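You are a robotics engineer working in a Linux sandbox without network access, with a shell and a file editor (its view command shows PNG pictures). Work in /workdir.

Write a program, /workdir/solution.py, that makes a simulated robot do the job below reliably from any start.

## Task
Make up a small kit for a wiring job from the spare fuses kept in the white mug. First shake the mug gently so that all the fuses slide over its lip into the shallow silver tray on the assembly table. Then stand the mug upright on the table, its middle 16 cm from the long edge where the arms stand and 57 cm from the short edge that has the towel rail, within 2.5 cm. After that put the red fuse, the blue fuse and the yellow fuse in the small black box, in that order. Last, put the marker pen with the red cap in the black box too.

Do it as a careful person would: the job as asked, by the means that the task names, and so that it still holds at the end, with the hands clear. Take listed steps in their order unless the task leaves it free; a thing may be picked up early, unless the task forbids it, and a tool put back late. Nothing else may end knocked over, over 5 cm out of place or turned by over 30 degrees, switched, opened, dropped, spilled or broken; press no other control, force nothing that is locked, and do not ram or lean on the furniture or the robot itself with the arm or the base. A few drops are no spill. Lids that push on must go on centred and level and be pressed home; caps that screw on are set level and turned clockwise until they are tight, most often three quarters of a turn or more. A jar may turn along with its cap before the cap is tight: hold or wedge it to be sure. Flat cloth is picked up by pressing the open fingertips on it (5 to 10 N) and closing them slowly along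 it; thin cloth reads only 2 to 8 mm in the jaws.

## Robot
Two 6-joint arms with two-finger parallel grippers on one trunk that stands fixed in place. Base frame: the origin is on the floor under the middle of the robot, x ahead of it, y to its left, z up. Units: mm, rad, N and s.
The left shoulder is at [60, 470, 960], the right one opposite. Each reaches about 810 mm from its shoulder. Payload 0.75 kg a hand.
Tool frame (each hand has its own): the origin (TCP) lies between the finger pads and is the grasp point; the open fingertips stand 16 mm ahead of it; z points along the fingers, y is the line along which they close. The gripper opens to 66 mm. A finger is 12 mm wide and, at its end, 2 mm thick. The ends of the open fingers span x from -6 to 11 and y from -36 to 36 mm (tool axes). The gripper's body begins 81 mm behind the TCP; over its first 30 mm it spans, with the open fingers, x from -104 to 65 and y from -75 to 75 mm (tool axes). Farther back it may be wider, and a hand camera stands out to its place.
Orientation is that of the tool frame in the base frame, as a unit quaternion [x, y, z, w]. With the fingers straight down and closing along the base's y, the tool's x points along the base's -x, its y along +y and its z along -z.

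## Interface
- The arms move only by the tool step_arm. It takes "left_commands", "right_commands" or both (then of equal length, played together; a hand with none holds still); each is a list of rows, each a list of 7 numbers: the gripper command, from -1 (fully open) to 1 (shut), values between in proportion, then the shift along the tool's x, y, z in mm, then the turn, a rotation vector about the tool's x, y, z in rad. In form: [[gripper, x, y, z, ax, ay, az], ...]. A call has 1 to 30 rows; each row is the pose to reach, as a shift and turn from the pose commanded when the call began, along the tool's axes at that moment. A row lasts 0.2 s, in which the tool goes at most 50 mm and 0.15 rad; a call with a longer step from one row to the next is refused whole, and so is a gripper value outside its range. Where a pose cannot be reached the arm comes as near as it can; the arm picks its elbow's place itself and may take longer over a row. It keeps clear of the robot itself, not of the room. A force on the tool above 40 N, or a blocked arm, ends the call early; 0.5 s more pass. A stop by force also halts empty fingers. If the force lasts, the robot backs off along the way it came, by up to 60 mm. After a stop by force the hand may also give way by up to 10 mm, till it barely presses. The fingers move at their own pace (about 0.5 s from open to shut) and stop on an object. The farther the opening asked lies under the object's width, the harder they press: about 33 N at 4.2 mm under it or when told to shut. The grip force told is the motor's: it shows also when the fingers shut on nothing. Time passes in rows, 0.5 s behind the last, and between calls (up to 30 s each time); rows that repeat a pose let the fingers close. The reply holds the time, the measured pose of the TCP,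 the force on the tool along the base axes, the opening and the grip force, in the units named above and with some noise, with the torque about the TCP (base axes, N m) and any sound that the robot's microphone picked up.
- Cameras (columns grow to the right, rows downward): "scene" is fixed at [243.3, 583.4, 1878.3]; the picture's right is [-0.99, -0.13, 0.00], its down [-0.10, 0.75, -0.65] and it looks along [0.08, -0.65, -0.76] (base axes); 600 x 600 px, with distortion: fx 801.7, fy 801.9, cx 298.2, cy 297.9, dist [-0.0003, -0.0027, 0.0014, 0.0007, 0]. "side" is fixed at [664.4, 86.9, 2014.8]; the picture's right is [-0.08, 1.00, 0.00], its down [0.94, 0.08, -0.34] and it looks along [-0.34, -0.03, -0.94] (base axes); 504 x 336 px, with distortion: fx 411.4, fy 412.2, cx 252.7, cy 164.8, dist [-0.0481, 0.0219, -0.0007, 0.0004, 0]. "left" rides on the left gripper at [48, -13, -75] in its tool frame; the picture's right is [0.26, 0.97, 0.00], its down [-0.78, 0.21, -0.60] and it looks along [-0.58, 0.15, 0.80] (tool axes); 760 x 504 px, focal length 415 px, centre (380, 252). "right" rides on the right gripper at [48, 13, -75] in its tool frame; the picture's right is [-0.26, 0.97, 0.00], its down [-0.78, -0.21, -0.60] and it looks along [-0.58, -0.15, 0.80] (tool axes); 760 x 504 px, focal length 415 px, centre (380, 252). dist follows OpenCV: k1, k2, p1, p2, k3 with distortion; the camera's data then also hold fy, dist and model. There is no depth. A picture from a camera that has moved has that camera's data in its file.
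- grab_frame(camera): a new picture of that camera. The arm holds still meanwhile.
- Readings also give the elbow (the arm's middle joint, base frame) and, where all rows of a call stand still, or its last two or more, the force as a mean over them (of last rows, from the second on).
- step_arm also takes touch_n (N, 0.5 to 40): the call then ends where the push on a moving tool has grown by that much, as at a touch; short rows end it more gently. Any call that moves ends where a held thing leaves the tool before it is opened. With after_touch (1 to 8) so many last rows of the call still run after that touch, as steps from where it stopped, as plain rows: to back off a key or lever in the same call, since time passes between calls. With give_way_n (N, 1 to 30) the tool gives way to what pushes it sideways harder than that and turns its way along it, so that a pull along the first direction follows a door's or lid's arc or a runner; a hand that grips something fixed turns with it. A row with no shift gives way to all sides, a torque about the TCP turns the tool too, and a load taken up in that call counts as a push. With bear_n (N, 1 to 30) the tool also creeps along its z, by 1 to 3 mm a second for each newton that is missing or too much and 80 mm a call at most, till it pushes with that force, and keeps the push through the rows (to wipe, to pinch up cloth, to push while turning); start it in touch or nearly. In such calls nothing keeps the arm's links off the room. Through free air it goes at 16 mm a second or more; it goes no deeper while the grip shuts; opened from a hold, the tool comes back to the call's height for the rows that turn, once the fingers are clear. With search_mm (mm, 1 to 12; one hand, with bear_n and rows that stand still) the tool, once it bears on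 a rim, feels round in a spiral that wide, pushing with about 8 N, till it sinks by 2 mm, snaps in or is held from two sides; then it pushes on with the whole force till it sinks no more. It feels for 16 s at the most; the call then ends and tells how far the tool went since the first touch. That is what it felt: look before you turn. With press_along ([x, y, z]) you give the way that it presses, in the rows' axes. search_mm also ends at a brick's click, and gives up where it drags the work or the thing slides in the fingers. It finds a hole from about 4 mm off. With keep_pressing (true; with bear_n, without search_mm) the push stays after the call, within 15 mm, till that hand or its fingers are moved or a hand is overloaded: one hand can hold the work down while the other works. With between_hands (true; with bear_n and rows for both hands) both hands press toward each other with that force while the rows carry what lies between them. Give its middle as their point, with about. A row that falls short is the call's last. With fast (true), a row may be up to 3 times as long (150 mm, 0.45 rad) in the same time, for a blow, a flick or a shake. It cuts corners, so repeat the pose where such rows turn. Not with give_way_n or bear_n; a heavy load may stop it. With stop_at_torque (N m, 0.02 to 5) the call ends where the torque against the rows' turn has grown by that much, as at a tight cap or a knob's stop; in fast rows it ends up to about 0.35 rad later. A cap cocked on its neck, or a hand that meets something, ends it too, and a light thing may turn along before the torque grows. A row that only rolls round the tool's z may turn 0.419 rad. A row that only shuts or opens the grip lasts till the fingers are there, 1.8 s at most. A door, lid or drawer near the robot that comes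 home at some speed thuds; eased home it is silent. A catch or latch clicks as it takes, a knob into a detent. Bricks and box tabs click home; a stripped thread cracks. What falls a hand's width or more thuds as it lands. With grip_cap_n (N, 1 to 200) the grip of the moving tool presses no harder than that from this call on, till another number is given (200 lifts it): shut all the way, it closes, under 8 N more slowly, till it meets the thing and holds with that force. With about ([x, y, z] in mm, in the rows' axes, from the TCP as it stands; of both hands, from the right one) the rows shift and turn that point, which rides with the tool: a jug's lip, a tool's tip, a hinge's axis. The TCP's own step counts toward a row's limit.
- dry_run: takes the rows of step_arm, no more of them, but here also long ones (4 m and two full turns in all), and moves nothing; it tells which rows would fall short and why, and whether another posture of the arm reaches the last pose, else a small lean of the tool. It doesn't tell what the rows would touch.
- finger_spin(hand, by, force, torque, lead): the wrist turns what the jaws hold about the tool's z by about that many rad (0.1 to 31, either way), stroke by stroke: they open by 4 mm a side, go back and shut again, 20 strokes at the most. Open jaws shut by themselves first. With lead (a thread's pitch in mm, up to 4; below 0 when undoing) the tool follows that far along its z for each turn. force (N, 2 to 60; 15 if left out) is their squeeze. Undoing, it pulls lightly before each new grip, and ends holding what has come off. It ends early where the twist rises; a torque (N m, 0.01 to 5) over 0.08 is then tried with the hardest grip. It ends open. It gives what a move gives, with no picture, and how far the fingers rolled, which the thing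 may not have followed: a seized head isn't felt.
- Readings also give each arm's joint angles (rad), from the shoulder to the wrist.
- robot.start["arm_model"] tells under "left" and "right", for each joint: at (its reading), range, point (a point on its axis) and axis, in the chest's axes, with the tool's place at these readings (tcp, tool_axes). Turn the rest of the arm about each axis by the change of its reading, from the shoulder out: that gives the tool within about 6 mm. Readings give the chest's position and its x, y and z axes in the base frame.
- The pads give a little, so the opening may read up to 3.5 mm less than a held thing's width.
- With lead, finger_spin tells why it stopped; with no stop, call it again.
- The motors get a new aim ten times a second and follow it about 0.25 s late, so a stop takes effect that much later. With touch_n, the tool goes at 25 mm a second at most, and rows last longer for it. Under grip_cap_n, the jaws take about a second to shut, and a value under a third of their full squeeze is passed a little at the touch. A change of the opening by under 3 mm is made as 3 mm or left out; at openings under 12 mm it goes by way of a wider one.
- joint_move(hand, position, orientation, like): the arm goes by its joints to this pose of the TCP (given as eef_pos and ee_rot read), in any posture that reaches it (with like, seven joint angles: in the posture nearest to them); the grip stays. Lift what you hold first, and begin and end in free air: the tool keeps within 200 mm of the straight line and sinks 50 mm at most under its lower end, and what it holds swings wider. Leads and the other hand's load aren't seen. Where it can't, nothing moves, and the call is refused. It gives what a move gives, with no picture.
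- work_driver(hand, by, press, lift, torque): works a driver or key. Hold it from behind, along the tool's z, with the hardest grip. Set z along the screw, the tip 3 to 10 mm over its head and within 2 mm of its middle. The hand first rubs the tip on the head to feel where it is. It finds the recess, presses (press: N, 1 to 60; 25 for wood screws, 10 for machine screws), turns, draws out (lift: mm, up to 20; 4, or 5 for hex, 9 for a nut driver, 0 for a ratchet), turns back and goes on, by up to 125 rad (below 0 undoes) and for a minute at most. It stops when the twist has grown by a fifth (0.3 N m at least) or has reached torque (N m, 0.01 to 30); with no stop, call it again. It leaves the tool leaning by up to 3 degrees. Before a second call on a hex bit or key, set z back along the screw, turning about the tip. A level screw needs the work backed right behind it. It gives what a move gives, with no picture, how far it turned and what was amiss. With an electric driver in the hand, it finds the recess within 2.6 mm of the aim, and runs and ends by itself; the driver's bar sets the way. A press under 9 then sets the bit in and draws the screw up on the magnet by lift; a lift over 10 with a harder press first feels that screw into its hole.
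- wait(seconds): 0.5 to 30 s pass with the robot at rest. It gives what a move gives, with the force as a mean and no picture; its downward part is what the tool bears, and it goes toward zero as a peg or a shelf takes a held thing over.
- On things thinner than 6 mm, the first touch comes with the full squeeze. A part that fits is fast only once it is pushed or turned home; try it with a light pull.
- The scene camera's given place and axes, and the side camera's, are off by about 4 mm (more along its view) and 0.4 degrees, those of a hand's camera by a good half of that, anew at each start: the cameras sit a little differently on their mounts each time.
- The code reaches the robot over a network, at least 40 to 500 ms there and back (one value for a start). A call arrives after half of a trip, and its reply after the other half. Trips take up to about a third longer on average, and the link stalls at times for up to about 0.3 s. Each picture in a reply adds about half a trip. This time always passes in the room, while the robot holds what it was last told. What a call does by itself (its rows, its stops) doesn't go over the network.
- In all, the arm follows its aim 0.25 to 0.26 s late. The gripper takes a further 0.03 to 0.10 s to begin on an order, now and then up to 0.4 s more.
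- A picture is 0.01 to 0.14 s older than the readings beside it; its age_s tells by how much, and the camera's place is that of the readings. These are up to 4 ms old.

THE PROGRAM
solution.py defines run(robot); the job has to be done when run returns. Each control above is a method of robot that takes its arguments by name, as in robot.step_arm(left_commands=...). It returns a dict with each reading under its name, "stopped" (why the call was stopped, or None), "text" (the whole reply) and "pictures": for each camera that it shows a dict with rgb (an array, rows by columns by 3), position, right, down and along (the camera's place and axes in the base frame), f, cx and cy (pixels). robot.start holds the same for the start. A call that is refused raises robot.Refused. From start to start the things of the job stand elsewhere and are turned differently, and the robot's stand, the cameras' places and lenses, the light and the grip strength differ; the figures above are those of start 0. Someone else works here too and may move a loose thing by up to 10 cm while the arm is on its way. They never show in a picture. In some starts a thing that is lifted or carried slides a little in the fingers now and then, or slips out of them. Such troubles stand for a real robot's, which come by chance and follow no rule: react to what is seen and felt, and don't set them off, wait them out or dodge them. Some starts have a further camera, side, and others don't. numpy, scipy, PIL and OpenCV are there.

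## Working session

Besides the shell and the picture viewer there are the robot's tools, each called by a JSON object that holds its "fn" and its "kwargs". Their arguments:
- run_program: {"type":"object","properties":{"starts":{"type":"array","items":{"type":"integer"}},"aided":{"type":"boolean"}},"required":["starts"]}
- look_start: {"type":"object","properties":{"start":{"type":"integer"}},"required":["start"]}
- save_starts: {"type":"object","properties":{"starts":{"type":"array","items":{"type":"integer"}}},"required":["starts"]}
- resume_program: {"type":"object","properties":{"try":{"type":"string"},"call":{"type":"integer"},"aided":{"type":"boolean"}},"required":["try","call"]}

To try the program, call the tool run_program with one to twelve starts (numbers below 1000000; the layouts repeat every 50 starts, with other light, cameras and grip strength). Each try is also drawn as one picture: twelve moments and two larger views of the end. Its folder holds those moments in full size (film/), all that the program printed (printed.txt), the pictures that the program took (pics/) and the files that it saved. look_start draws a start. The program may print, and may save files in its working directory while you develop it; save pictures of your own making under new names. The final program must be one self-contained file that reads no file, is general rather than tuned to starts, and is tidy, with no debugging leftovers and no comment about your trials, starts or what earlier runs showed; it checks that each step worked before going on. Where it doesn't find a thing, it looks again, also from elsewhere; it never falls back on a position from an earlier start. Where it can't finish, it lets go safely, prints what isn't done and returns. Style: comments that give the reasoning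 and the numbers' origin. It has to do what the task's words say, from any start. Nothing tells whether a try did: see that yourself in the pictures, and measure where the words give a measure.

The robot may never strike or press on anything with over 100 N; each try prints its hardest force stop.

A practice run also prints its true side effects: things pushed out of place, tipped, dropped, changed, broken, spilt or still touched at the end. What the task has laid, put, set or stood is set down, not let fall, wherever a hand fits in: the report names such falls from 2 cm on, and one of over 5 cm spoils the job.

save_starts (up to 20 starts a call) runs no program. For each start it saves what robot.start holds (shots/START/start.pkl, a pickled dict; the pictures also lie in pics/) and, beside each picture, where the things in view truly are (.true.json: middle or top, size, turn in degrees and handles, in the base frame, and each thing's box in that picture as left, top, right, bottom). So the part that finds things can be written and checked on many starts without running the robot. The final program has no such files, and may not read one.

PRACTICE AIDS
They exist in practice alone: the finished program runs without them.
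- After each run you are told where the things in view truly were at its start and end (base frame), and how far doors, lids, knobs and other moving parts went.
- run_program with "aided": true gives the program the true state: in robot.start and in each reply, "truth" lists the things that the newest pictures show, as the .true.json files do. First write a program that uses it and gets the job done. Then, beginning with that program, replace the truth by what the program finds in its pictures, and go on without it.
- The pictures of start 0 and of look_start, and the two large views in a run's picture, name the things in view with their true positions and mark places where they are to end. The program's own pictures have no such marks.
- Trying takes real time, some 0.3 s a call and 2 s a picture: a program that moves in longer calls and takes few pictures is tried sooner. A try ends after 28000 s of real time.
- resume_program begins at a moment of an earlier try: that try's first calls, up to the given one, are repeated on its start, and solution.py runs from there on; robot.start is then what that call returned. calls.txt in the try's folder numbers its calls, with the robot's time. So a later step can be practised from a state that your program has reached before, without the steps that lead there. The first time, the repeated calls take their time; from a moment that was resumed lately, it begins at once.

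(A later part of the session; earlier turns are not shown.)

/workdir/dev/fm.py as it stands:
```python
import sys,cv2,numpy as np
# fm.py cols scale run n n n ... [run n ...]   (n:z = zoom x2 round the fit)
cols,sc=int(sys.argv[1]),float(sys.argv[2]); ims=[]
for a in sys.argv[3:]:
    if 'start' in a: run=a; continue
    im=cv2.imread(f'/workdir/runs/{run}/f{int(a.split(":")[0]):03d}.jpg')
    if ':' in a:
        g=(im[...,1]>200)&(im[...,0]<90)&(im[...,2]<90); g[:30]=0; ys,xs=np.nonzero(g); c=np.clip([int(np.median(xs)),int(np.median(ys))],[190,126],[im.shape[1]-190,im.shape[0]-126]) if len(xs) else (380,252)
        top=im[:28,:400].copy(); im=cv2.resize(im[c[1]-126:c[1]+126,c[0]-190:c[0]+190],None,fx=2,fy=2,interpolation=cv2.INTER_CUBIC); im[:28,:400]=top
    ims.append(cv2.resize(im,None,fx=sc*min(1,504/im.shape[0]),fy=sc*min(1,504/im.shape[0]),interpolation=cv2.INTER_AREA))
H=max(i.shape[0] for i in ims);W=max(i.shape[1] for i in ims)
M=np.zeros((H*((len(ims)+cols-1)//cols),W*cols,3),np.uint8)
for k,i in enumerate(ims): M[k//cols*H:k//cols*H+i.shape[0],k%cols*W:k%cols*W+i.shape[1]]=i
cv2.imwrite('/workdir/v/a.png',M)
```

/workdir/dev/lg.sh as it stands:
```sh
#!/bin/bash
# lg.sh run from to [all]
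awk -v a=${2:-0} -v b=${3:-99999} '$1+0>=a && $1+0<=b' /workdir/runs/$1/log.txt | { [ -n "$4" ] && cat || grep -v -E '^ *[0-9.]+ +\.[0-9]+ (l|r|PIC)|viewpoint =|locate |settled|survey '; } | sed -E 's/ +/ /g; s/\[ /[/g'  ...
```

{"fn": "run_program", "kwargs": {"starts": [0,1,3,4,17,34], "aided": true}}

```text
start 0: the program ran to its end; ended at 227 s after 120 calls; force stops 7, the hardest at 40 N; side effects: mug tipped; mug is still touched; picture: runs/015_start0/film.png
truly, at the start (base frame, mm): mug middle [462.0, 80.0, 967.0], turned 180.0 degrees; parts tray middle [520.0, -98.0, 935.0], turned -94.0 degrees; assembly table top [732.0, -273.0, 920.0], turned -90.0 degrees; fuse middle [482.0, 68.0, 931.0], turned -90.0 degrees; parts tray middle [389.0, -360.0, 947.0], turned -6.0 degrees; fuse middle [482.0, 95.0, 943.0], turned -98.0 degrees; marker pen middle [365.0, -116.0, 929.0], turned 88.0 degrees; radiator cap middle [620.0, 385.0, 935.0], turned -10.0 degrees; cap tester pump handle middle [706.0, 470.0, 1063.0], turned to -0.0 degrees (shut 0.0, open 35.0); fuel injector middle [625.0, -220.0, 995.0], turned -90.0 degrees
truly, at the end (base frame, mm): mug middle [464.0, -141.0, 1008.0], turned 153.0 degrees; parts tray middle [520.0, -98.0, 935.0], turned -93.0 degrees; assembly table top [732.0, -273.0, 920.0], turned -90.0 degrees; fuse middle [444.0, -165.0, 972.0], turned -78.0 degrees; parts tray middle [389.0, -360.0, 947.0], turned -6.0 degrees; fuse middle [489.0, -136.0, 969.0], turned -66.0 degrees; marker pen middle [365.0, -116.0, 929.0], turned 88.0 degrees; fuel injector middle [625.0, -220.0, 995.0], turned -90.0 degrees; spanner middle [625.0, -30.0, 923.0], turned -86.0 degrees; tappet middle [715.0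, -150.0, 947.0], turned -90.0 degrees; tappet middle [711.0, -195.0, 947.0], turned -90.0 degrees; fitted oil filter middle [750.0, -60.0, 1028.0], turned -90.0 degrees; tappet middle [707.0, -240.0, 947.0], turned -90.0 degrees; piston middle [720.0, -330.0, 972.0], turned -70.0 degrees; sponge middle [635.0, -450.0, 936.0]; test port plug middle [750.0, 25.0, 973.0], turned -90.0 degrees
truly, parts that move: cap tester pump handle turns from 0 (shut) to 35 (open) degrees: -0 at the start, -0 to -0 on the way, -0 at the end; cap tester bleed button slides from 0 (shut) to 6 (open) mm: -0 at the start, -0 to -0 on the way, -0 at the end; ring filer crank turns from 0 (shut) to 360 (open) degrees: 0 at the start, 0 to 0 on the way, 0 at the end
74 Setback: lost sight of the tray
80 Setback: lost sight of the tray
87 Setback: lost sight of the tray
99 Setback: the left arm was stopped: stopped in row 4 (left hand): the force on the tool passed its limit at 40 N (the re
108 Setback: the left arm was stopped: stopped in row 4 (left hand): the force on the tool passed its limit at 40 N (the re
114 Setback: lost sight of the tray
127 Setback: the left arm was stopped: stopped in row 5 (left hand): the force on the tool passed its limit at 40 N (the re
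134 Setback: lost sight of the tray
168 Setback: the left arm was stopped: stopped in row 4 (left hand): the force on the tool passed its limit at 40 N (the re
173 Setback: lost sight of the tray
181 Setback: lost sight of the tray
187 Setback: lost sight of the tray
195 Setback: lost sight of the tray
203 Setback: lost sight of the tray
209 Setback: the left arm was stopped: stopped in row 6 (left hand): the force on the tool passed its limit at 40 N (the re
218 Setback: the left arm was stopped: stopped in row 7 (left hand): the force on the tool passed its limit at 40 N (the re
226 Setback: the left arm was stopped: stopped in row 6 (left hand): the force on the tool passed its limit at 40 N (the re
226 Not done: shake the fuses into the tray; stand the mug at its place; put the red fuse in the box; put the blue
226 RESULT mug axis [   5.1 -252.7] cpu 36

start 1: the program ran to its end; ended at 223 s after 124 calls; force stops 13, the hardest at 40 N; side effects: mug tipped; mug is still touched; picture: runs/015_start1/film.png
truly, at the start (base frame, mm): mug middle [412.0, 30.0, 967.0], turned 180.0 degrees; parts tray middle [477.0, -122.0, 935.0], turned 92.0 degrees; assembly table top [682.0, -323.0, 920.0], turned -90.0 degrees; fuse middle [432.0, 18.0, 931.0], turned -90.0 degrees; parts tray middle [406.0, -349.0, 947.0], turned 73.0 degrees; fuse middle [432.0, 45.0, 943.0], turned -98.0 degrees; marker pen middle [292.0, -158.0, 929.0], turned -84.0 degrees; cap tester pump handle middle [656.0, 420.0, 1063.0], turned to -0.0 degrees (shut 0.0, open 35.0); radiator cap middle [570.0, 335.0, 935.0], turned -10.0 degrees; fuel injector middle [575.0, -270.0, 995.0], turned -90.0 degrees; cap tester bleed button middle [634.0, 464.0, 941.0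], slid to -0.0 (shut 0.0, open 6.0); spanner middle [575.0, -80.0, 923.0], turned -86.0 degrees
truly, at the end (base frame, mm): mug middle [531.0, -104.0, 1008.0], turned -163.0 degrees; parts tray middle [477.0, -122.0, 935.0], turned 92.0 degrees; assembly table top [682.0, -323.0, 920.0], turned -90.0 degrees; fuse middle [508.0, -128.0, 973.0], turned -57.0 degrees; parts tray middle [406.0, -349.0, 947.0], turned 73.0 degrees; fuse middle [533.0, -90.0, 965.0], turned -54.0 degrees; marker pen middle [292.0, -158.0, 929.0], turned -84.0 degrees; spanner middle [575.0, -80.0, 923.0], turned -86.0 degrees; fitted oil filter middle [700.0, -110.0, 1028.0], turned -90.0 degrees; fuel injector middle [575.0, -270.0, 995.0], turned -90.0 degrees; test port plug middle [700.0, -25.0, 973.0], turned -90.0 degrees; tappet middle [665.0, -200.0, 947.0], turned -90.0 degrees; tappet middle [661.0, -245.0, 947.0], turned -90.0 degrees; tappet middle [657.0, -290.0, 947.0], turned -90.0 degrees; ring filer crank middle [762.0, 93.0, 995.0], turned to 0.0 degrees (shut 0.0, open 360.0); piston middle [670.0, -380.0, 972.0], turned -70.0 degrees
truly, parts that move: cap tester pump handle turns from 0 (shut) to 35 (open) degrees: -0 at the start, -0 to -0 on the way, -0 at the end; cap tester bleed button slides from 0 (shut) to 6 (open) mm: -0 at the start, -0 to -0 on the way, -0 at the end; ring filer crank turns from 0 (shut) to 360 (open) degrees: 0 at the start, 0 to 0 on the way, 0 at the end
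77 Setback: the left arm was stopped: stopped in row 4 (left hand): the force on the tool passed its limit at 40 N (the re
87 Setback: the left arm was stopped: stopped in row 4 (left hand): the force on the tool passed its limit at 40 N (the re
94 Setback: lost sight of the tray
105 Setback: the left arm was stopped: stopped in row 5 (left hand): the force on the tool passed its limit at 40 N (the re
112 Setback: lost sight of the tray
119 Setback: lost sight of the tray
125 Setback: lost sight of the tray
137 Setback: the left arm was stopped: stopped in row 5 (left hand): the force on the tool passed its limit at 40 N (the re
148 Setback: the left arm was stopped: stopped in row 4 (left hand): the force on the tool passed its limit at 40 N (the re
157 Setback: the left arm was stopped: stopped in row 4 (left hand): the force on the tool passed its limit at 40 N (the re
173 Setback: the left arm was stopped: stopped in row 4 (left hand): the force on the tool passed its limit at 40 N (the re
182 Setback: the left arm was stopped: stopped in row 5 (left hand): the force on the tool passed its limit at 40 N (the re
191 Setback: the left arm was stopped: stopped in row 5 (left hand): the force on the tool passed its limit at 40 N (the re
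201 Setback: the left arm was stopped: stopped in row 5 (left hand): the force on the tool passed its limit at 40 N (the re
206 Setback: the left arm was stopped: stopped in row 6 (left hand): the force on the tool passed its limit at 40 N (the re
214 Setback: the left arm was stopped: stopped in row 7 (left hand): the force on the tool passed its limit at 40 N (the re
223 Setback: the left arm was stopped: stopped in row 7 (left hand): the force on the tool passed its limit at 40 N (the re
223 Not done: shake the fuses into the tray; stand the mug at its place; put the red fuse in the box; put the blue
223 RESULT mug axis [ 107.3 -168. ] cpu 35

start 3: the program ran to its end; ended at 729 s after 354 calls; force stops 0; side effects: none; picture: runs/015_start3/film.png
truly, at the start (base frame, mm): mug middle [412.0, 130.0, 967.0], turned -180.0 degrees; parts tray middle [441.0, -88.0, 935.0], turned -128.0 degrees; assembly table top [682.0, -223.0, 920.0], turned -90.0 degrees; fuse middle [432.0, 118.0, 931.0], turned -90.0 degrees; parts tray middle [397.0, -306.0, 947.0], turned -56.0 degrees; fuse middle [432.0, 143.0, 936.0], turned -90.0 degrees; fuse middle [432.0, 145.0, 943.0], turned -98.0 degrees; marker pen middle [300.0, 9.0, 929.0], turned 91.0 degrees; sponge middle [585.0, -400.0, 936.0]; spanner middle [575.0, 20.0, 923.0], turned -86.0 degrees; fuel injector middle [575.0, -170.0, 995.0], turned -90.0 degrees; radiator cap middle [570.0, 435.0, 935.0], turned -10.0 degrees
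truly, at the end (base frame, mm): mug middle [427.0, 152.0, 967.0], turned -177.0 degrees; parts tray middle [443.0, -83.0, 935.0], turned -127.0 degrees; assembly table top [682.0, -223.0, 920.0], turned -90.0 degrees; fuse middle [395.0, -308.0, 928.0], turned -65.0 degrees; parts tray middle [399.0, -309.0, 947.0], turned -56.0 degrees; fuse middle [432.0, -330.0, 928.0], turned 39.0 degrees; fuse middle [424.0, -283.0, 928.0], turned -51.0 degrees; marker pen middle [394.0, -307.0, 941.0], turned -97.0 degrees; radiator cap middle [570.0, 435.0, 935.0], turned -10.0 degrees; sponge middle [585.0, -400.0, 936.0]; cap tester pump handle middle [656.0, 520.0, 1063.0], turned to -0.0 degrees (shut 0.0, open 35.0); cap tester bleed button middle [634.0, 564.0, 941.0], slid to -0.0 (shut 0.0, open 6.0); fuel injector middle [575.0, -170.0, 995.0], turned -90.0 degrees
truly, parts that move: cap tester pump handle turns from 0 (shut) to 35 (open) degrees: -0 at the start, -0 to -0 on the way, -0 at the end; cap tester bleed button slides from 0 (shut) to 6 (open) mm: -0 at the start, -0 to -0 on the way, -0 at the end; ring filer crank turns from 0 (shut) to 360 (open) degrees: 0 at the start, 0 to 0 on the way, 0 at the end
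66 Setback: lost sight of the tray
72 Setback: lost sight of the tray
160 Setback: lost sight of the tray
166 Setback: lost sight of the tray
172 Setback: lost sight of the tray
409 Setback: a finger landed beside the blue fuse on something else
626 Setback: the pen isn't where it was
728 All done.
728 RESULT mug axis [16. 23.] cpu 123

start 4: the program ran to its end; ended at 1379 s after 706 calls; force stops 0; side effects: none; picture: runs/015_start4/film.png
truly, at the start (base frame, mm): mug middle [412.0, 130.0, 967.0], turned -180.0 degrees; parts tray middle [462.0, -25.0, 935.0], turned -71.0 degrees; assembly table top [682.0, -223.0, 920.0], turned -90.0 degrees; fuse middle [432.0, 118.0, 931.0], turned -90.0 degrees; parts tray middle [398.0, -315.0, 947.0], turned 106.0 degrees; fuse middle [432.0, 145.0, 943.0], turned -98.0 degrees; marker pen middle [307.0, -24.0, 929.0], turned -125.0 degrees; radiator cap middle [570.0, 435.0, 935.0], turned -10.0 degrees; sponge middle [585.0, -400.0, 936.0]; cap tester pump handle middle [656.0, 520.0, 1063.0], turned to -0.0 degrees (shut 0.0, open 35.0); cap tester bleed button middle [634.0, 564.0, 941.0], slid to -0.0 (shut 0.0, open 6.0); fuel injector middle [575.0, -170.0, 995.0], turned -90.0 degrees
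truly, at the end (base frame, mm): mug middle [421.0, 171.0, 967.0], turned 171.0 degrees; parts tray middle [432.0, -61.0, 935.0], turned -57.0 degrees; assembly table top [682.0, -223.0, 920.0], turned -90.0 degrees; fuse middle [455.0, -17.0, 940.0], turned -58.0 degrees; parts tray middle [398.0, -315.0, 947.0], turned 106.0 degrees; fuse middle [427.0, -25.0, 928.0], turned -170.0 degrees; fuse middle [437.0, -82.0, 928.0], turned 32.0 degrees; marker pen middle [307.0, -24.0, 929.0], turned -125.0 degrees; radiator cap middle [570.0, 435.0, 935.0], turned -10.0 degrees; sponge middle [585.0, -400.0, 936.0]
truly, parts that move: cap tester pump handle turns from 0 (shut) to 35 (open) degrees: -0 at the start, -0 to -0 on the way, -0 at the end; cap tester bleed button slides from 0 (shut) to 6 (open) mm: -0 at the start, -0 to -0 on the way, -0 at the end; ring filer crank turns from 0 (shut) to 360 (open) degrees: 0 at the start, 0 to 0 on the way, 0 at the end
63 Setback: lost sight of the tray
100 Setback: lost sight of the tray
750 Setback: lost sight of the tray
772 Setback: lost sight of the tray
943 Setback: a finger landed beside the red fuse on something else
973 Setback: the red fuse isn't where it was
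1026 Setback: the tray isn't where it was
1144 Setback: the right arm can't reach that far
1226 Setback: the red fuse isn't where it was
1281 Setback: the fingers missed the red fuse
1369 Setback: a finger landed beside the red fuse on something else
1379 Not done: put the red fuse in the box; put the blue fuse in the box; put the yellow fuse in the box; put the p
1379 RESULT mug axis [ 9.8 38. ] cpu 274

start 17: the program ran to its end; ended at 320 s after 155 calls; force stops 4, the hardest at 40 N; side effects: mug tipped; mug was let fall 3 cm into its place; picture: runs/015_start17/film.png
truly, at the start (base frame, mm): mug middle [512.0, 130.0, 967.0], turned -180.0 degrees; parts tray middle [558.0, -14.0, 935.0], turned 175.0 degrees; assembly table top [783.0, -223.0, 920.0], turned -90.0 degrees; fuse middle [532.0, 118.0, 931.0], turned -90.0 degrees; parts tray middle [451.0, -207.0, 947.0], turned -31.0 degrees; fuse middle [532.0, 145.0, 943.0], turned -98.0 degrees; marker pen middle [410.0, -23.0, 929.0], turned -71.0 degrees; sponge middle [685.0, -400.0, 936.0]
truly, at the end (base frame, mm): mug middle [588.0, -210.0, 951.0], turned -95.0 degrees; parts tray middle [542.0, -12.0, 935.0], turned 179.0 degrees; assembly table top [783.0, -223.0, 920.0], turned -90.0 degrees; fuse middle [567.0, 1.0, 928.0], turned -108.0 degrees; parts tray middle [441.0, -222.0, 947.0], turned -36.0 degrees; fuse middle [497.0, 2.0, 928.0], turned -96.0 degrees; fuse middle [584.0, -35.0, 928.0], turned -153.0 degrees; marker pen middle [410.0, -23.0, 929.0], turned -71.0 degrees; radiator cap middle [670.0, 435.0, 935.0], turned -10.0 degrees
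truly, parts that move: cap tester bleed button slides from 0 (shut) to 6 (open) mm: -0 at the start, -0 to -0 on the way, -0 at the end; ring filer crank turns from 0 (shut) to 360 (open) degrees: 0 at the start, 0 to 0 on the way, 0 at the end
66 Setback: lost sight of the tray
73 Setback: lost sight of the tray
145 Setback: the left arm was stopped: stopped in row 4 (left hand): the force on the tool passed its limit at 40 N (the re
155 Setback: the left arm was stopped: stopped in row 5 (left hand): the force on the tool passed its limit at 40 N (the re
166 Setback: lost sight of the tray
187 Setback: lost sight of the tray
194 Setback: lost sight of the tray
199 Setback: lost sight of the tray
204 Setback: lost sight of the tray
220 Setback: the left arm was stopped: stopped in row 5 (left hand): the force on the tool passed its limit at 40 N (the re
230 Setback: the left arm was stopped: stopped in row 5 (left hand): the force on the tool passed its limit at 40 N (the re
241 Setback: the left arm was stopped: stopped in row 5 (left hand): the held thing left the tool; the commanded pose is no
280 Setback: can't find the mug
312 Setback: can't find the mug
320 Not done: shake the fuses into the tray; stand the mug at its place; put the red fuse in the box; put the blue
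320 RESULT mug axis [  58.7 -321.1] cpu 64

start 34: the program ran to its end; ended at 1614 s after 795 calls; force stops 0; side effects: mug tipped; mug was let fall 2 cm into its place; picture: runs/015_start34/film.png
truly, at the start (base frame, mm): mug middle [562.0, 180.0, 967.0], turned -180.0 degrees; parts tray middle [567.0, 22.0, 935.0], turned -76.0 degrees; assembly table top [832.0, -173.0, 920.0], turned -90.0 degrees; fuse middle [582.0, 168.0, 931.0], turned -90.0 degrees; parts tray middle [581.0, -200.0, 947.0], turned -83.0 degrees; fuse middle [582.0, 193.0, 936.0], turned -90.0 degrees; fuse middle [582.0, 195.0, 943.0], turned -98.0 degrees; marker pen middle [450.0, -45.0, 929.0], turned 75.0 degrees
truly, at the end (base frame, mm): mug middle [602.0, -28.0, 980.0], turned -79.0 degrees; parts tray middle [589.0, 10.0, 935.0], turned -73.0 degrees; assembly table top [832.0, -173.0, 920.0], turned -90.0 degrees; fuse middle [635.0, -26.0, 945.0], turned -75.0 degrees; parts tray middle [581.0, -200.0, 947.0], turned -83.0 degrees; fuse middle [630.0, -18.0, 940.0], turned -75.0 degrees; fuse middle [629.0, -5.0, 938.0], turned -74.0 degrees; marker pen middle [450.0, -45.0, 929.0], turned 75.0 degrees
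truly, parts that move: cap tester pump handle turns from 0 (shut) to 35 (open) degrees: -0 at the start, -0 to -0 on the way, -0 at the end; cap tester bleed button slides from 0 (shut) to 6 (open) mm: -0 at the start, -0 to -0 on the way, -0 at the end; cap tester clamp turns from -80 (shut) to 0 (open) degrees: -80 at the start, -80 to -80 on the way, -80 at the end; ring filer crank turns from 0 (shut) to 360 (open) degrees: 0 at the start, 0 to 0 on the way, 0 at the end
16 Setback: can't find the table's corner
38 Setback: can't find the table's corner
938 Setback: the left arm was stopped: stopped in row 4 (left hand): the held thing left the tool; the commanded pose is no
1014 Setback: can't find the mug
1049 Setback: can't find the mug
1081 Setback: can't find the mug
1114 Setback: can't find the mug
1145 Setback: can't find the mug
1176 Setback: can't find the mug
1219 Setback: the left arm was stopped: out of reach
1256 Setback: can't find the mug
1334 Setback: can't find the mug
1371 Setback: can't find the mug
1537 Setback: can't find the mug
1571 Setback: can't find the mug
1605 Setback: can't find the mug
1613 Not done: shake the fuses into the tray; stand the mug at its place; put the red fuse in the box; put the blue
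1613 RESULT mug axis [  18.4 -189.3] cpu 419
```

```bash
cd /workdir && W=170 dev/lg.sh 015_start0 25 110 all | grep -v -E 'viewpoint|None|PIC' | head -110
```

```text
 26.5 .12 l 13 [386.3 140.7 1050.6] F [-10. 13. -7.] w 66.0 0.0 
 26.5 #9 search mug [484. 85.3 917.8] h 182 tilt [0.4 0.3] q 0.76 seen 0.91 ERR [3. 5.3 -1.7] yaw 1.6 ttilt 0 1.3s
 26.5 mug_shift = [13.2 46.9 0. ] 
 26.5 take_mug [13.2 46.9 0. ]
 26.5 handle = Plan(0.0 at [411. 85. 974.8] h -88 p 30 open 28) 
 26.5 steer left mug Plan(0.0 at [411. 85. 974.8] h -88 p 30 open 28) 80 40
 32.1 .14 l 11 [412.6 168.3 1019.5] F [12. -4. -1.] w 66.0 0.0 
 33.9 .15 l 4 [412.6 168.2 1020. ] F [13. -5. -1.] w 27.9 0.0 
 35.8 .16 l 5 [408.7 154.4 1017.7] F [-12. 7. -1.] w 27.9 0.1 
 35.8 #10 refine mug [477.6 76.6 917.8] h 184 tilt [0.6 2.5] q 0.85 seen 0.60 ERR [-3.4 -3.4 -1.7] yaw 3.6 ttilt 0 0.7s
 39.8 .18 l 8 [404. 109.6 993.3] F [-11. 8. 1.] w 27.9 0.0 
 39.8 #11 refine mug [477.7 76.5 920.7] h 182 tilt [0.4 2.2] q 0.86 seen 0.33 ERR [-3.3 -3.5 1.2] yaw 1.9 ttilt 0 0.8s
 39.8 steer = [404.6 75.7 977.7] [] 
 42.8 .20 l 3 [403.5 103.4 991.8] F [-12. 8. -1.] w 27.9 0.0 
 44.3 .21 l 3 [405.4 97. 991.2] F [-14. 8. -2.] w 27.9 0.0 
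 45.7 .22 l 3 [403.7 91.6 986.3] F [-10. 7. 1.] w 27.9 0.2 
 47.2 .23 l 3 [404.4 86.4 983.6] F [-12. 10. 1.] w 27.9 0.1 
 48.6 .24 l 3 [405.2 81.6 979.9] F [-11. 9. 1.] w 27.9 0.1 
 50.0 .25 l 3 [404.3 75.6 977.9] F [-12. 11. 1.] w 27.9 0.1 
 50.0 press = -0.0 | off [-0.3 -0.1 0.2]
 51.9 .26 l 4 [405.1 74.6 978.3] F [-6. 6. 2.] w 10.4 33.2 
 55.3 .27 l 13 [401.8 73.6 1024.9] F [-1. 0. -13.] w 10.5 33.4 
 55.3 check_grip left _
 55.3 #12 refine mug [472.8 72.3 966.8] h -179 tilt [1.5 3.8] q 0.74 seen 0.19 ERR [-3.1 -1.7 1.3] yaw -2.4 ttilt 3 0.8s
 55.3 LOAD mug [453. 72.5 1010.8] tilt 4.1 true(last pic) {'centre': [457.0, 73.0, 1013.0], 'tilt': 3, 'yaw': -177.0}
 55.3 LOAD mug [453. 72.5 1010.8] tilt 4.1 true(last pic) {'centre': [457.0, 73.0, 1013.0], 'tilt': 3, 'yaw': -177.0}
 60.0 .29 r 11 [362.8 -180.9 1122.9] F [-9. -11. -8.] w 66.0 0.0 
 60.0 #13 search tray [522.2 -104.8 912.3] h 86 tilt [-0.8 -0.9] q 0.85 seen 0.81 ERR [2.2 -6.8 -7.7] yaw -0.1 ttilt 0 0.8s
 60.0 pour = [] 6.0 
 60.0 swing_mug [516.6 77.8 0. 0. 0. ] 12
 63.5 .31 l 2 [406.7 75.3 1035.6] F [16. -11. -3.] w 10.5 33.0 
 63.5 LOAD mug [458.8 75.1 1025.3] tilt 0.3 true(last pic) {'centre': [457.0, 73.0, 1016.0], 'tilt': 2, 'yaw': -177.0}
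 63.5 swing_mug [503. -101.6 0.7 0. 1.5] 12
 68.7 .32 l 22 [468.6 -129.5 1085.5] F [-16. 19. -3.] w 9.9 33.3 
 68.7 LOAD mug [467.3 -134.1 1032.6] tilt 82.9 true(last pic) {'centre': [457.0, 73.0, 1016.0], 'tilt': 2, 'yaw': -177.0}
 68.7 #14 search tray [521. -115.5 911.3] h 86 tilt [1.2 -0.2] q 0.70 seen 0.37 ERR [1. -17.5 -8.7] yaw 0.3 ttilt 0 0.6s
 68.7 swing_mug [499.8 -145.5 0.7 0. 1.7] 4
 73.6 .34 l 12 [484. -157.7 1076.4] F [-17. 23. -0.] w 9.9 32.7 
 73.6 LOAD mug [472.2 -171.3 1026.4] tilt 98.2 true(last pic) {'centre': [470.0, -135.0, 1036.0], 'tilt': 84, 'yaw': -144.0}
 73.6 #15 search tray [605.7 -63.4 910.9] h 133 tilt [-0.9 -1.2] q 0.58 seen 0.54 ERR [85.7 34.6 -9.1] yaw 46.8 ttilt 0 0.6s
 73.6 PRINT Setback: lost sight of the tray
 73.6 recover 
 76.8 .36 l 4 [484.3 -158.2 1076.7] F [-14. 18. 0.] w 9.9 32.9 
 78.5 .37 r 4 [364.2 -178.7 1124.9] F [-4. -4. -1.] w 66.0 0.1 
 78.5 pour 
 80.1 .38 r 4 [387.8 -248.3 1091.3] F [13. 8. 8.] w 66.0 0.0 
 80.1 #16 search tray [555. -15.3 913.4] h 60 tilt [-0.4 -0.6] q 0.54 seen 0.40 ERR [35. 82.7 -6.6] yaw -26.1 ttilt 0 0.6s
 80.1 PRINT Setback: lost sight of the tray
 80.1 recover 
 83.5 .40 l 4 [484.3 -158.7 1076.7] F [-9. 12. -1.] w 9.9 33.0 
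 85.1 .41 r 4 [387.6 -248.7 1091.2] F [10. 7. 5.] w 66.0 0.0 
 85.1 pour 
 86.9 .42 r 4 [375.5 -194.7 1112.3] F [-8. -9. -8.] w 66.0 0.0 
 86.9 #17 search tray [607. -53.1 911.7] h 137 tilt [0.1 -0.4] q 0.62 seen 0.50 ERR [87. 44.9 -8.3] yaw 51.2 ttilt 0 0.5s
 86.9 PRINT Setback: lost sight of the tray
 86.9 recover 
 89.8 .44 l 4 [484.2 -158.8 1076.2] F [-6. 9. 0.] w 9.9 32.8 
 91.5 .45 r 4 [375.4 -193.9 1112.6] F [-2. -3. -0.] w 66.0 0.1 
 91.5 pour 
 93.1 .46 r 4 [338.5 -164.1 1092.1] F [9. 11. 8.] w 66.0 0.1 
 93.1 #18 search tray [520.8 -89.4 908.8] h 83 tilt [-4.8 -3.4] q 0.76 seen 0.49 ERR [0.8 8.6 -11.2] yaw -3.0 ttilt 0 0.6s
 93.1 pour = [] 5.0 
 93.1 swing_mug [499.8 -145.5 0.7 0. 1.5] 12
 97.2 .48 l 8 [461.3 -177.3 1076.2] F [-14. 17. -2.] w 9.9 32.6 
 97.2 LOAD mug [458.2 -181.5 1023.3] tilt 84.0 true(last pic) {'centre': [476.0, -174.0, 1029.0], 'tilt': 99, 'yaw': 47.0}
 97.2 swing_mug [502.6 -86.3 0.7 0. 1.5] 12
 98.8 .49 l 8 [464.9 -171.5 1056.6] F [-17. 20. 0.] w 9.9 32.9 stopped in row 4 (left hand): the force on the tool passed its limit at 40 N (the readings are from after t
 98.8 PRINT Setback: the left arm was stopped: stopped in row 4 (left hand): the force on the tool passed its limit at 40 N (the readings are from after the stop); the co
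 98.8 recover 
 100.4 .50 l 4 [464.8 -172. 1056.6] F [-16. 19. 1.] w 9.9 33.3 ['stops so far: 1, the hardest at 40 N']
 102.1 .51 r 4 [338.1 -164.3 1092.5] F [-2. -2. -2.] w 66.0 0.0 ['stops so far: 1, the hardest at 40 N']
 102.1 pour 
 103.7 .52 r 4 [349.9 -198.4 1066.2] F [10. 11. 6.] w 66.0 0.0 ['stops so far: 1, the hardest at 40 N']
 103.7 #19 search tray [528.4 -83.5 904.8] h 86 tilt [-2.9 -1.8] q 0.80 seen 0.38 ERR [8.4 14.5 -15.2] yaw -0.2 ttilt 0 0.7s
 103.7 pour = [] 15.2 
 103.7 swing_mug [499.8 -145.5 0.7 0. 1.5] 12
 106.8 .54 l 3 [461.4 -178.3 1074.3] F [-17. 22. 0.] w 9.9 32.4 ['stops so far: 1, the hardest at 40 N']
 106.8 LOAD mug [458.4 -182.9 1021.4] tilt 84.2 true(last pic) {'centre': [464.0, -177.0, 1007.0], 'tilt': 85, 'yaw': -123.0}
 106.8 swing_mug [509.2 -80.3 0.7 -0.2 1.5] 12
 108.4 .55 l 9 [462.9 -170.9 1056.5] F [-17. 21. 1.] w 9.9 33.2 stopped in row 4 (left hand): the force on the tool passed its limit at 40 N (the readings are from after 
 108.4 PRINT Setback: the left arm was stopped: stopped in row 4 (left hand): the force on the tool passed its limit at 40 N (the readings are from after the stop); the c
 108.4 recover 
```

View /workdir/runs/015_start0/film.png

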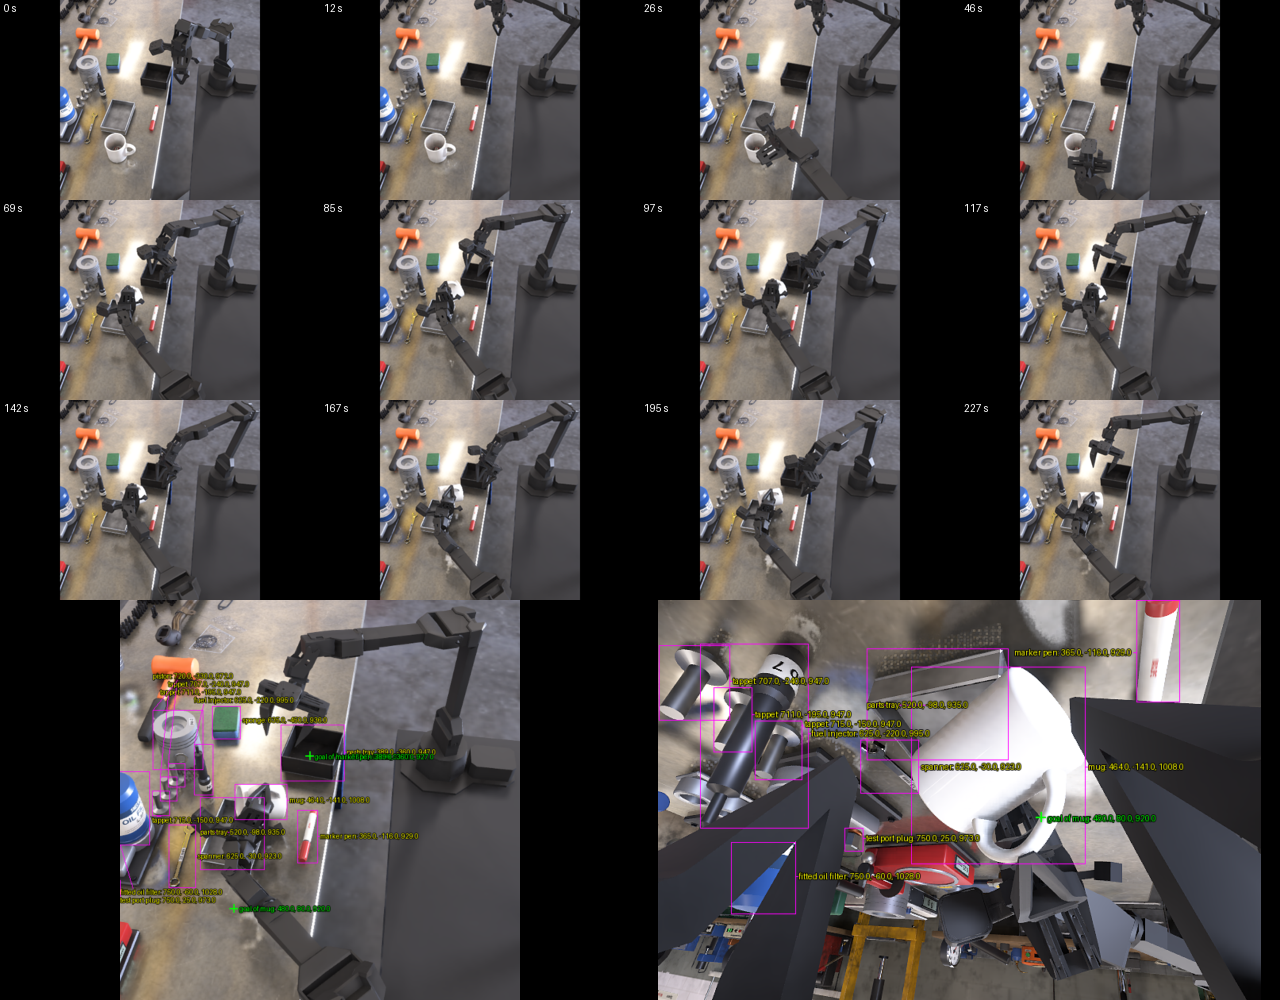

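```bash
cd /workdir && grep -h -E 'corner' runs/015_start*/log.txt | grep -v PRINT | sed -E 's/ +/ /g' | cut -c1-160; ls -la --time-style=full-iso runs/015_start*/log.txt runs/015_start*/f001.jpg | awk '{print $7, $9}'; python dev/fm.py 3 0.55 015_start0 5 6 015_start3 6 015_start4 5 6 015_start34 5
```

```text
 12.3 #5 search corner [318.2 650.6 920. ] h 1 tilt [-0.3 0.6] q 0.82 seen 0.69 ERR [-1.8 0.6 -0. ] yaw 1.3 ttilt 0 0.5s
 16.2 #6 search corner [365.9 703.6 920.2] h 0 tilt [-0.2 0.1] q 0.66 seen 0.70 ERR [45.9 53.6 0.2] yaw 0.5 ttilt 0 0.5s
 13.0 #5 search corner [263.6 600.1 920. ] h -5 tilt [-0. -0.] q 0.84 seen 0.49 ERR [-6.4 0.1 0. ] yaw -5.0 ttilt 0 0.5s
 16.7 #6 search corner [319.6 642.4 919.7] h -5 tilt [0.1 0.6] q 0.66 seen 0.57 ERR [49.6 42.4 -0.3] yaw -5.5 ttilt 0 0.5s
 10.8 #5 search corner [374. 690.4 919.7] h 0 tilt [-0.3 -0.6] q 0.79 seen 0.82 ERR [ 3. -9.6 -0.3] yaw 0.0 ttilt 0 0.5s
 14.7 #6 search corner [375.5 696.7 918.5] h 1 tilt [-0.2 0.1] q 0.83 seen 0.46 ERR [ 4.5 -3.3 -1.5] yaw 1.2 ttilt 0 0.5s
 10.9 #5 search corner [268.8 689.2 920. ] h 1 tilt [0.1 0.3] q 0.80 seen 0.79 ERR [ -1.2 -10.8 0. ] yaw 0.7 ttilt 0 0.5s
 14.9 #6 search corner [318.5 733.4 918.7] h 5 tilt [0.1 0.7] q 0.65 seen 0.74 ERR [48.5 33.4 -1.3] yaw 4.9 ttilt 0 0.5s
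 11.9 #5 search corner [408.9 756.7 919.4] h 3 tilt [-0.3 1.4] q 0.80 seen 0.81 ERR [-11.1 6.7 -0.6] yaw 3.4 ttilt 0 0.4s
 16.0 #6 search corner [463.2 800. 917.3] h 9 tilt [-0.2 0.7] q 0.62 seen 0.70 ERR [43.2 50. -2.7] yaw 9.2 ttilt 0 0.5s
 32.7 #11 search corner [404.3 667. 919.8] h 3 tilt [-0.1 0.2] q 0.68 seen 0.74 ERR [-15.7 -83. -0.2] yaw 3.2 ttilt 0 0.5s
 37.5 #12 search corner [396.2 732.4 923.4] h 13 tilt [ 1.9 -2.1] q 0.58 seen 0.72 ERR [-23.8 -17.6 3.4] yaw 13.1 ttilt 0 0.5s
 55.0 #17 search corner [470. 854.9 920.5] h 3 tilt [-0.7 0.1] q 0.65 seen 0.99 ERR [ 50. 104.9 0.5] yaw 2.9 ttilt 0 0.5s
 58.8 #18 search corner [491.2 855.6 916.4] h 2 tilt [-0.1 0.6] q 0.80 seen 0.39 ERR [ 71.2 105.6 -3.6] yaw 2.0 ttilt 0 0.4s
 8.8 #5 search corner [273. 702.3 916.8] h -1 tilt [-0.9 0.4] q 0.79 seen 0.84 ERR [ 3. 2.3 -3.2] yaw -1.1 ttilt 0 0.6s
 12.3 #6 search corner [319.2 747.8 915.9] h -3 tilt [-0.2 0.3] q 0.67 seen 0.66 ERR [49.2 47.8 -4.1] yaw -2.8 ttilt 0 0.5s
02:30:23.108083977 runs/015_start0/f001.jpg
02:36:16.600068102 runs/015_start0/log.txt
02:30:23.496083959 runs/015_start1/f001.jpg
02:35:50.056069294 runs/015_start1/log.txt
02:30:20.528433437 runs/015_start17/f001.jpg
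02:39:08.640060376 runs/015_start17/log.txt
02:30:20.384084099 runs/015_start3/f001.jpg
02:44:25.344046153 runs/015_start3/log.txt
02:30:53.045740551 runs/015_start34/f001.jpg
03:15:52.763961391 runs/015_start34/log.txt
02:30:50.033926645 runs/015_start4/f001.jpg
03:07:17.879984514 runs/015_start4/log.txt
```

View /workdir/v/a.png

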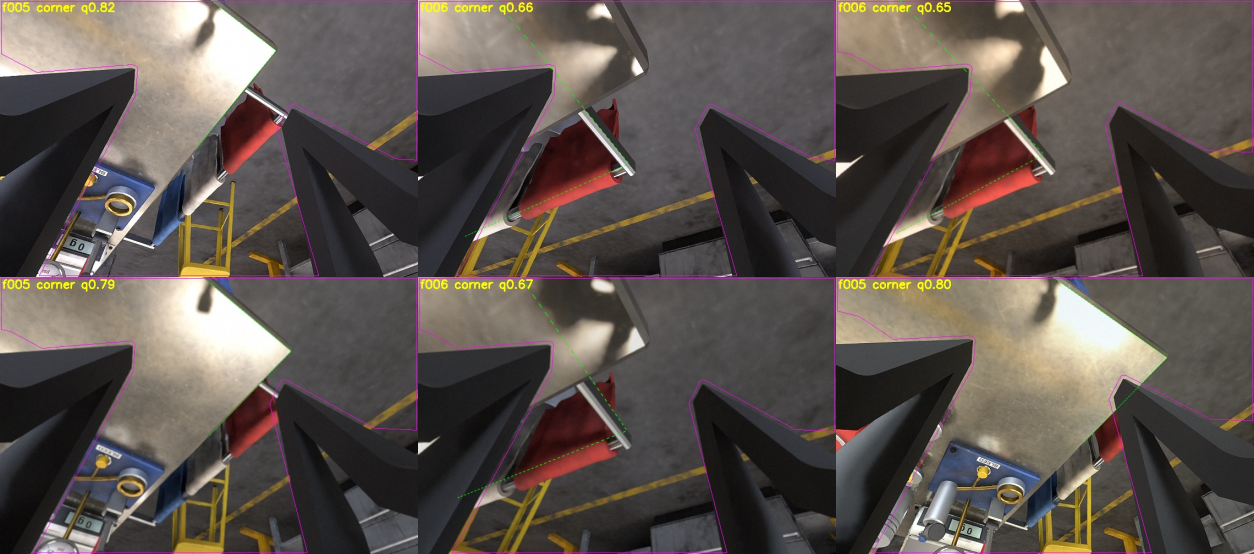

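```bash
cd /workdir && grep -h -E 'search tray|lost sight|pour =|MOVED' runs/015_start{3,17}/log.txt | head -42 | sed -E 's/ +/ /g' | cut -c1-150; python dev/fm.py 3 0.55 015_start0 13 14 15 015_start3 13 14 15 015_start17 13 14 15
```

```text
 2.7 #2 search tray [439. -95.6 920. ] h 52 tilt [0. 0.] q 0.87 seen 0.83 ERR [-2. -7.6 0. ] yaw -0.2 ttilt 0 0.8s
 19.2 #8 search tray [439. -95.6 920. ] h 52 tilt [0. 0.] q 0.85 seen 0.83 ERR [-2. -7.6 0. ] yaw -0.2 ttilt 0 0.6s
 57.0 #13 search tray [446.8 -94.2 912.3] h 51 tilt [-3.8 -0.7] q 0.86 seen 0.83 ERR [ 5.8 -6.2 -7.7] yaw -1.0 ttilt 0 0.6s
 57.0 pour = [] 3.3 
 66.0 #14 search tray [559. 50.2 913.5] h 49 tilt [1. 2.5] q 0.62 seen 0.44 ERR [118. 138.2 -6.5] yaw -3.5 ttilt 0 0.4s
 66.0 PRINT Setback: lost sight of the tray
 72.1 #15 search tray [ 432.7 -116.9 908.4] h 53 tilt [-0.3 -0.1] q 0.59 seen 0.49 ERR [ -8.3 -28.9 -11.6] yaw 0.5 ttilt 0 0.5s
 72.1 PRINT Setback: lost sight of the tray
 78.3 #16 search tray [ 427.2 -127.3 912.4] h 55 tilt [1.1 1.5] q 0.66 seen 0.55 ERR [-13.8 -39.3 -7.6] yaw 3.2 ttilt 0 0.6s
 78.3 pour = [] 3.4 
 84.4 #17 search tray [ 423.2 -121.5 910.9] h 53 tilt [-0.1 0.1] q 0.79 seen 0.51 ERR [-17.8 -33.5 -9.1] yaw 1.1 ttilt 0 0.5s
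 89.0 #18 search tray [ 428.8 -122.7 908.1] h 52 tilt [0.8 1.3] q 0.75 seen 0.49 ERR [-12.2 -34.7 -11.9] yaw 0.2 ttilt 0 0.5s
 94.9 #19 search tray [ 422.5 -120.2 907.6] h 53 tilt [-0. -0.7] q 0.75 seen 0.51 ERR [-18.5 -32.2 -12.4] yaw 0.8 ttilt 0 0.6s
 100.6 #20 search tray [ 422.6 -120.2 907.4] h 53 tilt [ 0.1 -0.4] q 0.71 seen 0.52 ERR [-18.4 -32.2 -12.6] yaw 1.5 ttilt 0 0.6s
 107.8 #21 search tray [440.3 -87. 905.7] h 51 tilt [-3.5 0.4] q 0.78 seen 0.55 ERR [ -0.7 1. -14.3] yaw -0.5 ttilt 0 0.6s
 107.8 pour = [] 2.8 
 114.4 #22 search tray [ 422. -121.9 906.4] h 53 tilt [ 0.7 -0.9] q 0.67 seen 0.56 ERR [-19. -33.9 -13.6] yaw 0.9 ttilt 0 0.5s
 114.4 pour = [] 2.0 
 119.6 #23 search tray [443.9 -88.7 897.2] h 53 tilt [-2. 0.3] q 0.68 seen 0.69 ERR [ 2.9 -0.7 -22.8] yaw 0.7 ttilt 0 0.4s
 119.6 pour = [] 2.1 
 124.4 #24 search tray [ 421.8 -119.4 897. ] h 53 tilt [ 1.4 -1.8] q 0.72 seen 0.52 ERR [-19.2 -31.4 -23. ] yaw 1.3 ttilt 0 0.6s
 124.4 pour = [] 1.7 
 129.4 #25 search tray [ 421.9 -120.2 893.2] h 53 tilt [ 2.2 -2.1] q 0.68 seen 0.60 ERR [-19.1 -32.2 -26.8] yaw 1.4 ttilt 0 0.5s
 134.9 #26 search tray [450.4 -92.5 891.7] h 52 tilt [0. 1.7] q 0.77 seen 0.47 ERR [ 9.4 -4.5 -28.3] yaw 0.2 ttilt 0 0.5s
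 134.9 pour = [] 3.9 
 141.3 #27 search tray [444.4 -87.7 891.4] h 52 tilt [-1.5 -0.3] q 0.72 seen 0.55 ERR [ 3.4 0.3 -28.6] yaw 0.1 ttilt 0 0.6s
 147.0 #28 search tray [449.7 -93.9 892.3] h 52 tilt [0.2 1.7] q 0.79 seen 0.44 ERR [ 8.7 -5.9 -27.7] yaw 0.3 ttilt 0 0.6s
 154.3 #29 search tray [437.2 -92.5 899.2] h 52 tilt [-1.2 -0.8] q 0.79 seen 0.52 ERR [ -3.8 -4.5 -20.8] yaw 0.1 ttilt 0 0.6s
 159.5 #30 search tray [ 493.8 -212.5 900.6] h 52 tilt [ 3.3 -0.6] q 0.54 seen 0.71 ERR [ 52.8 -124.5 -19.4] yaw -0.4 ttilt 0 0.7s
 159.5 PRINT Setback: lost sight of the tray
 165.8 #31 search tray [ 430.6 -109.6 898.4] h 55 tilt [-0. -0.1] q 0.53 seen 0.40 ERR [-10.4 -21.6 -21.6] yaw 3.5 ttilt 0 0.6s
 165.8 PRINT Setback: lost sight of the tray
 171.8 #32 search tray [ 428. -119.5 900.6] h 53 tilt [ 1. -1.5] q 0.64 seen 0.50 ERR [-13. -31.5 -19.4] yaw 0.8 ttilt 0 0.6s
 171.8 PRINT Setback: lost sight of the tray
 179.0 #33 search tray [458.5 -95.9 897.2] h 52 tilt [-0.8 -0.7] q 0.79 seen 0.45 ERR [ 17.5 -7.9 -22.8] yaw -0.2 ttilt 0 0.6s
 179.0 pour = [] 5.8 
 185.7 #34 search tray [ 461. -100.2 897.3] h 52 tilt [0.9 0.1] q 0.84 seen 0.50 ERR [ 20. -12.2 -22.7] yaw 0.3 ttilt 0 0.6s
 191.4 #35 search tray [451.7 -98.1 896.6] h 51 tilt [-5.5 -0.4] q 0.84 seen 0.43 ERR [ 10.7 -10.1 -23.4] yaw -1.4 ttilt 0 0.5s
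 198.6 #36 search tray [452.6 -94.9 898.7] h 52 tilt [-1.5 -1.9] q 0.85 seen 0.54 ERR [ 11.6 -6.9 -21.3] yaw 0.1 ttilt 0 0.4s
 203.5 #37 search tray [ 458.6 -101.6 899.6] h 54 tilt [1.7 0. ] q 0.78 seen 0.47 ERR [ 17.6 -13.6 -20.4] yaw 1.6 ttilt 0 0.3s
 210.0 #38 search tray [446. -91.5 902.1] h 52 tilt [-3.5 -3.2] q 0.89 seen 0.62 ERR [ 5. -3.5 -17.9] yaw -0.4 ttilt 0 0.7s
 228.0 #39 search tray [446.6 -98.8 909.5] h 52 tilt [-1.5 -0.9] q 0.89 seen 0.80 ERR [ 5.6 -10.8 -10.5] yaw -0.2 ttilt 0 0.5s
```

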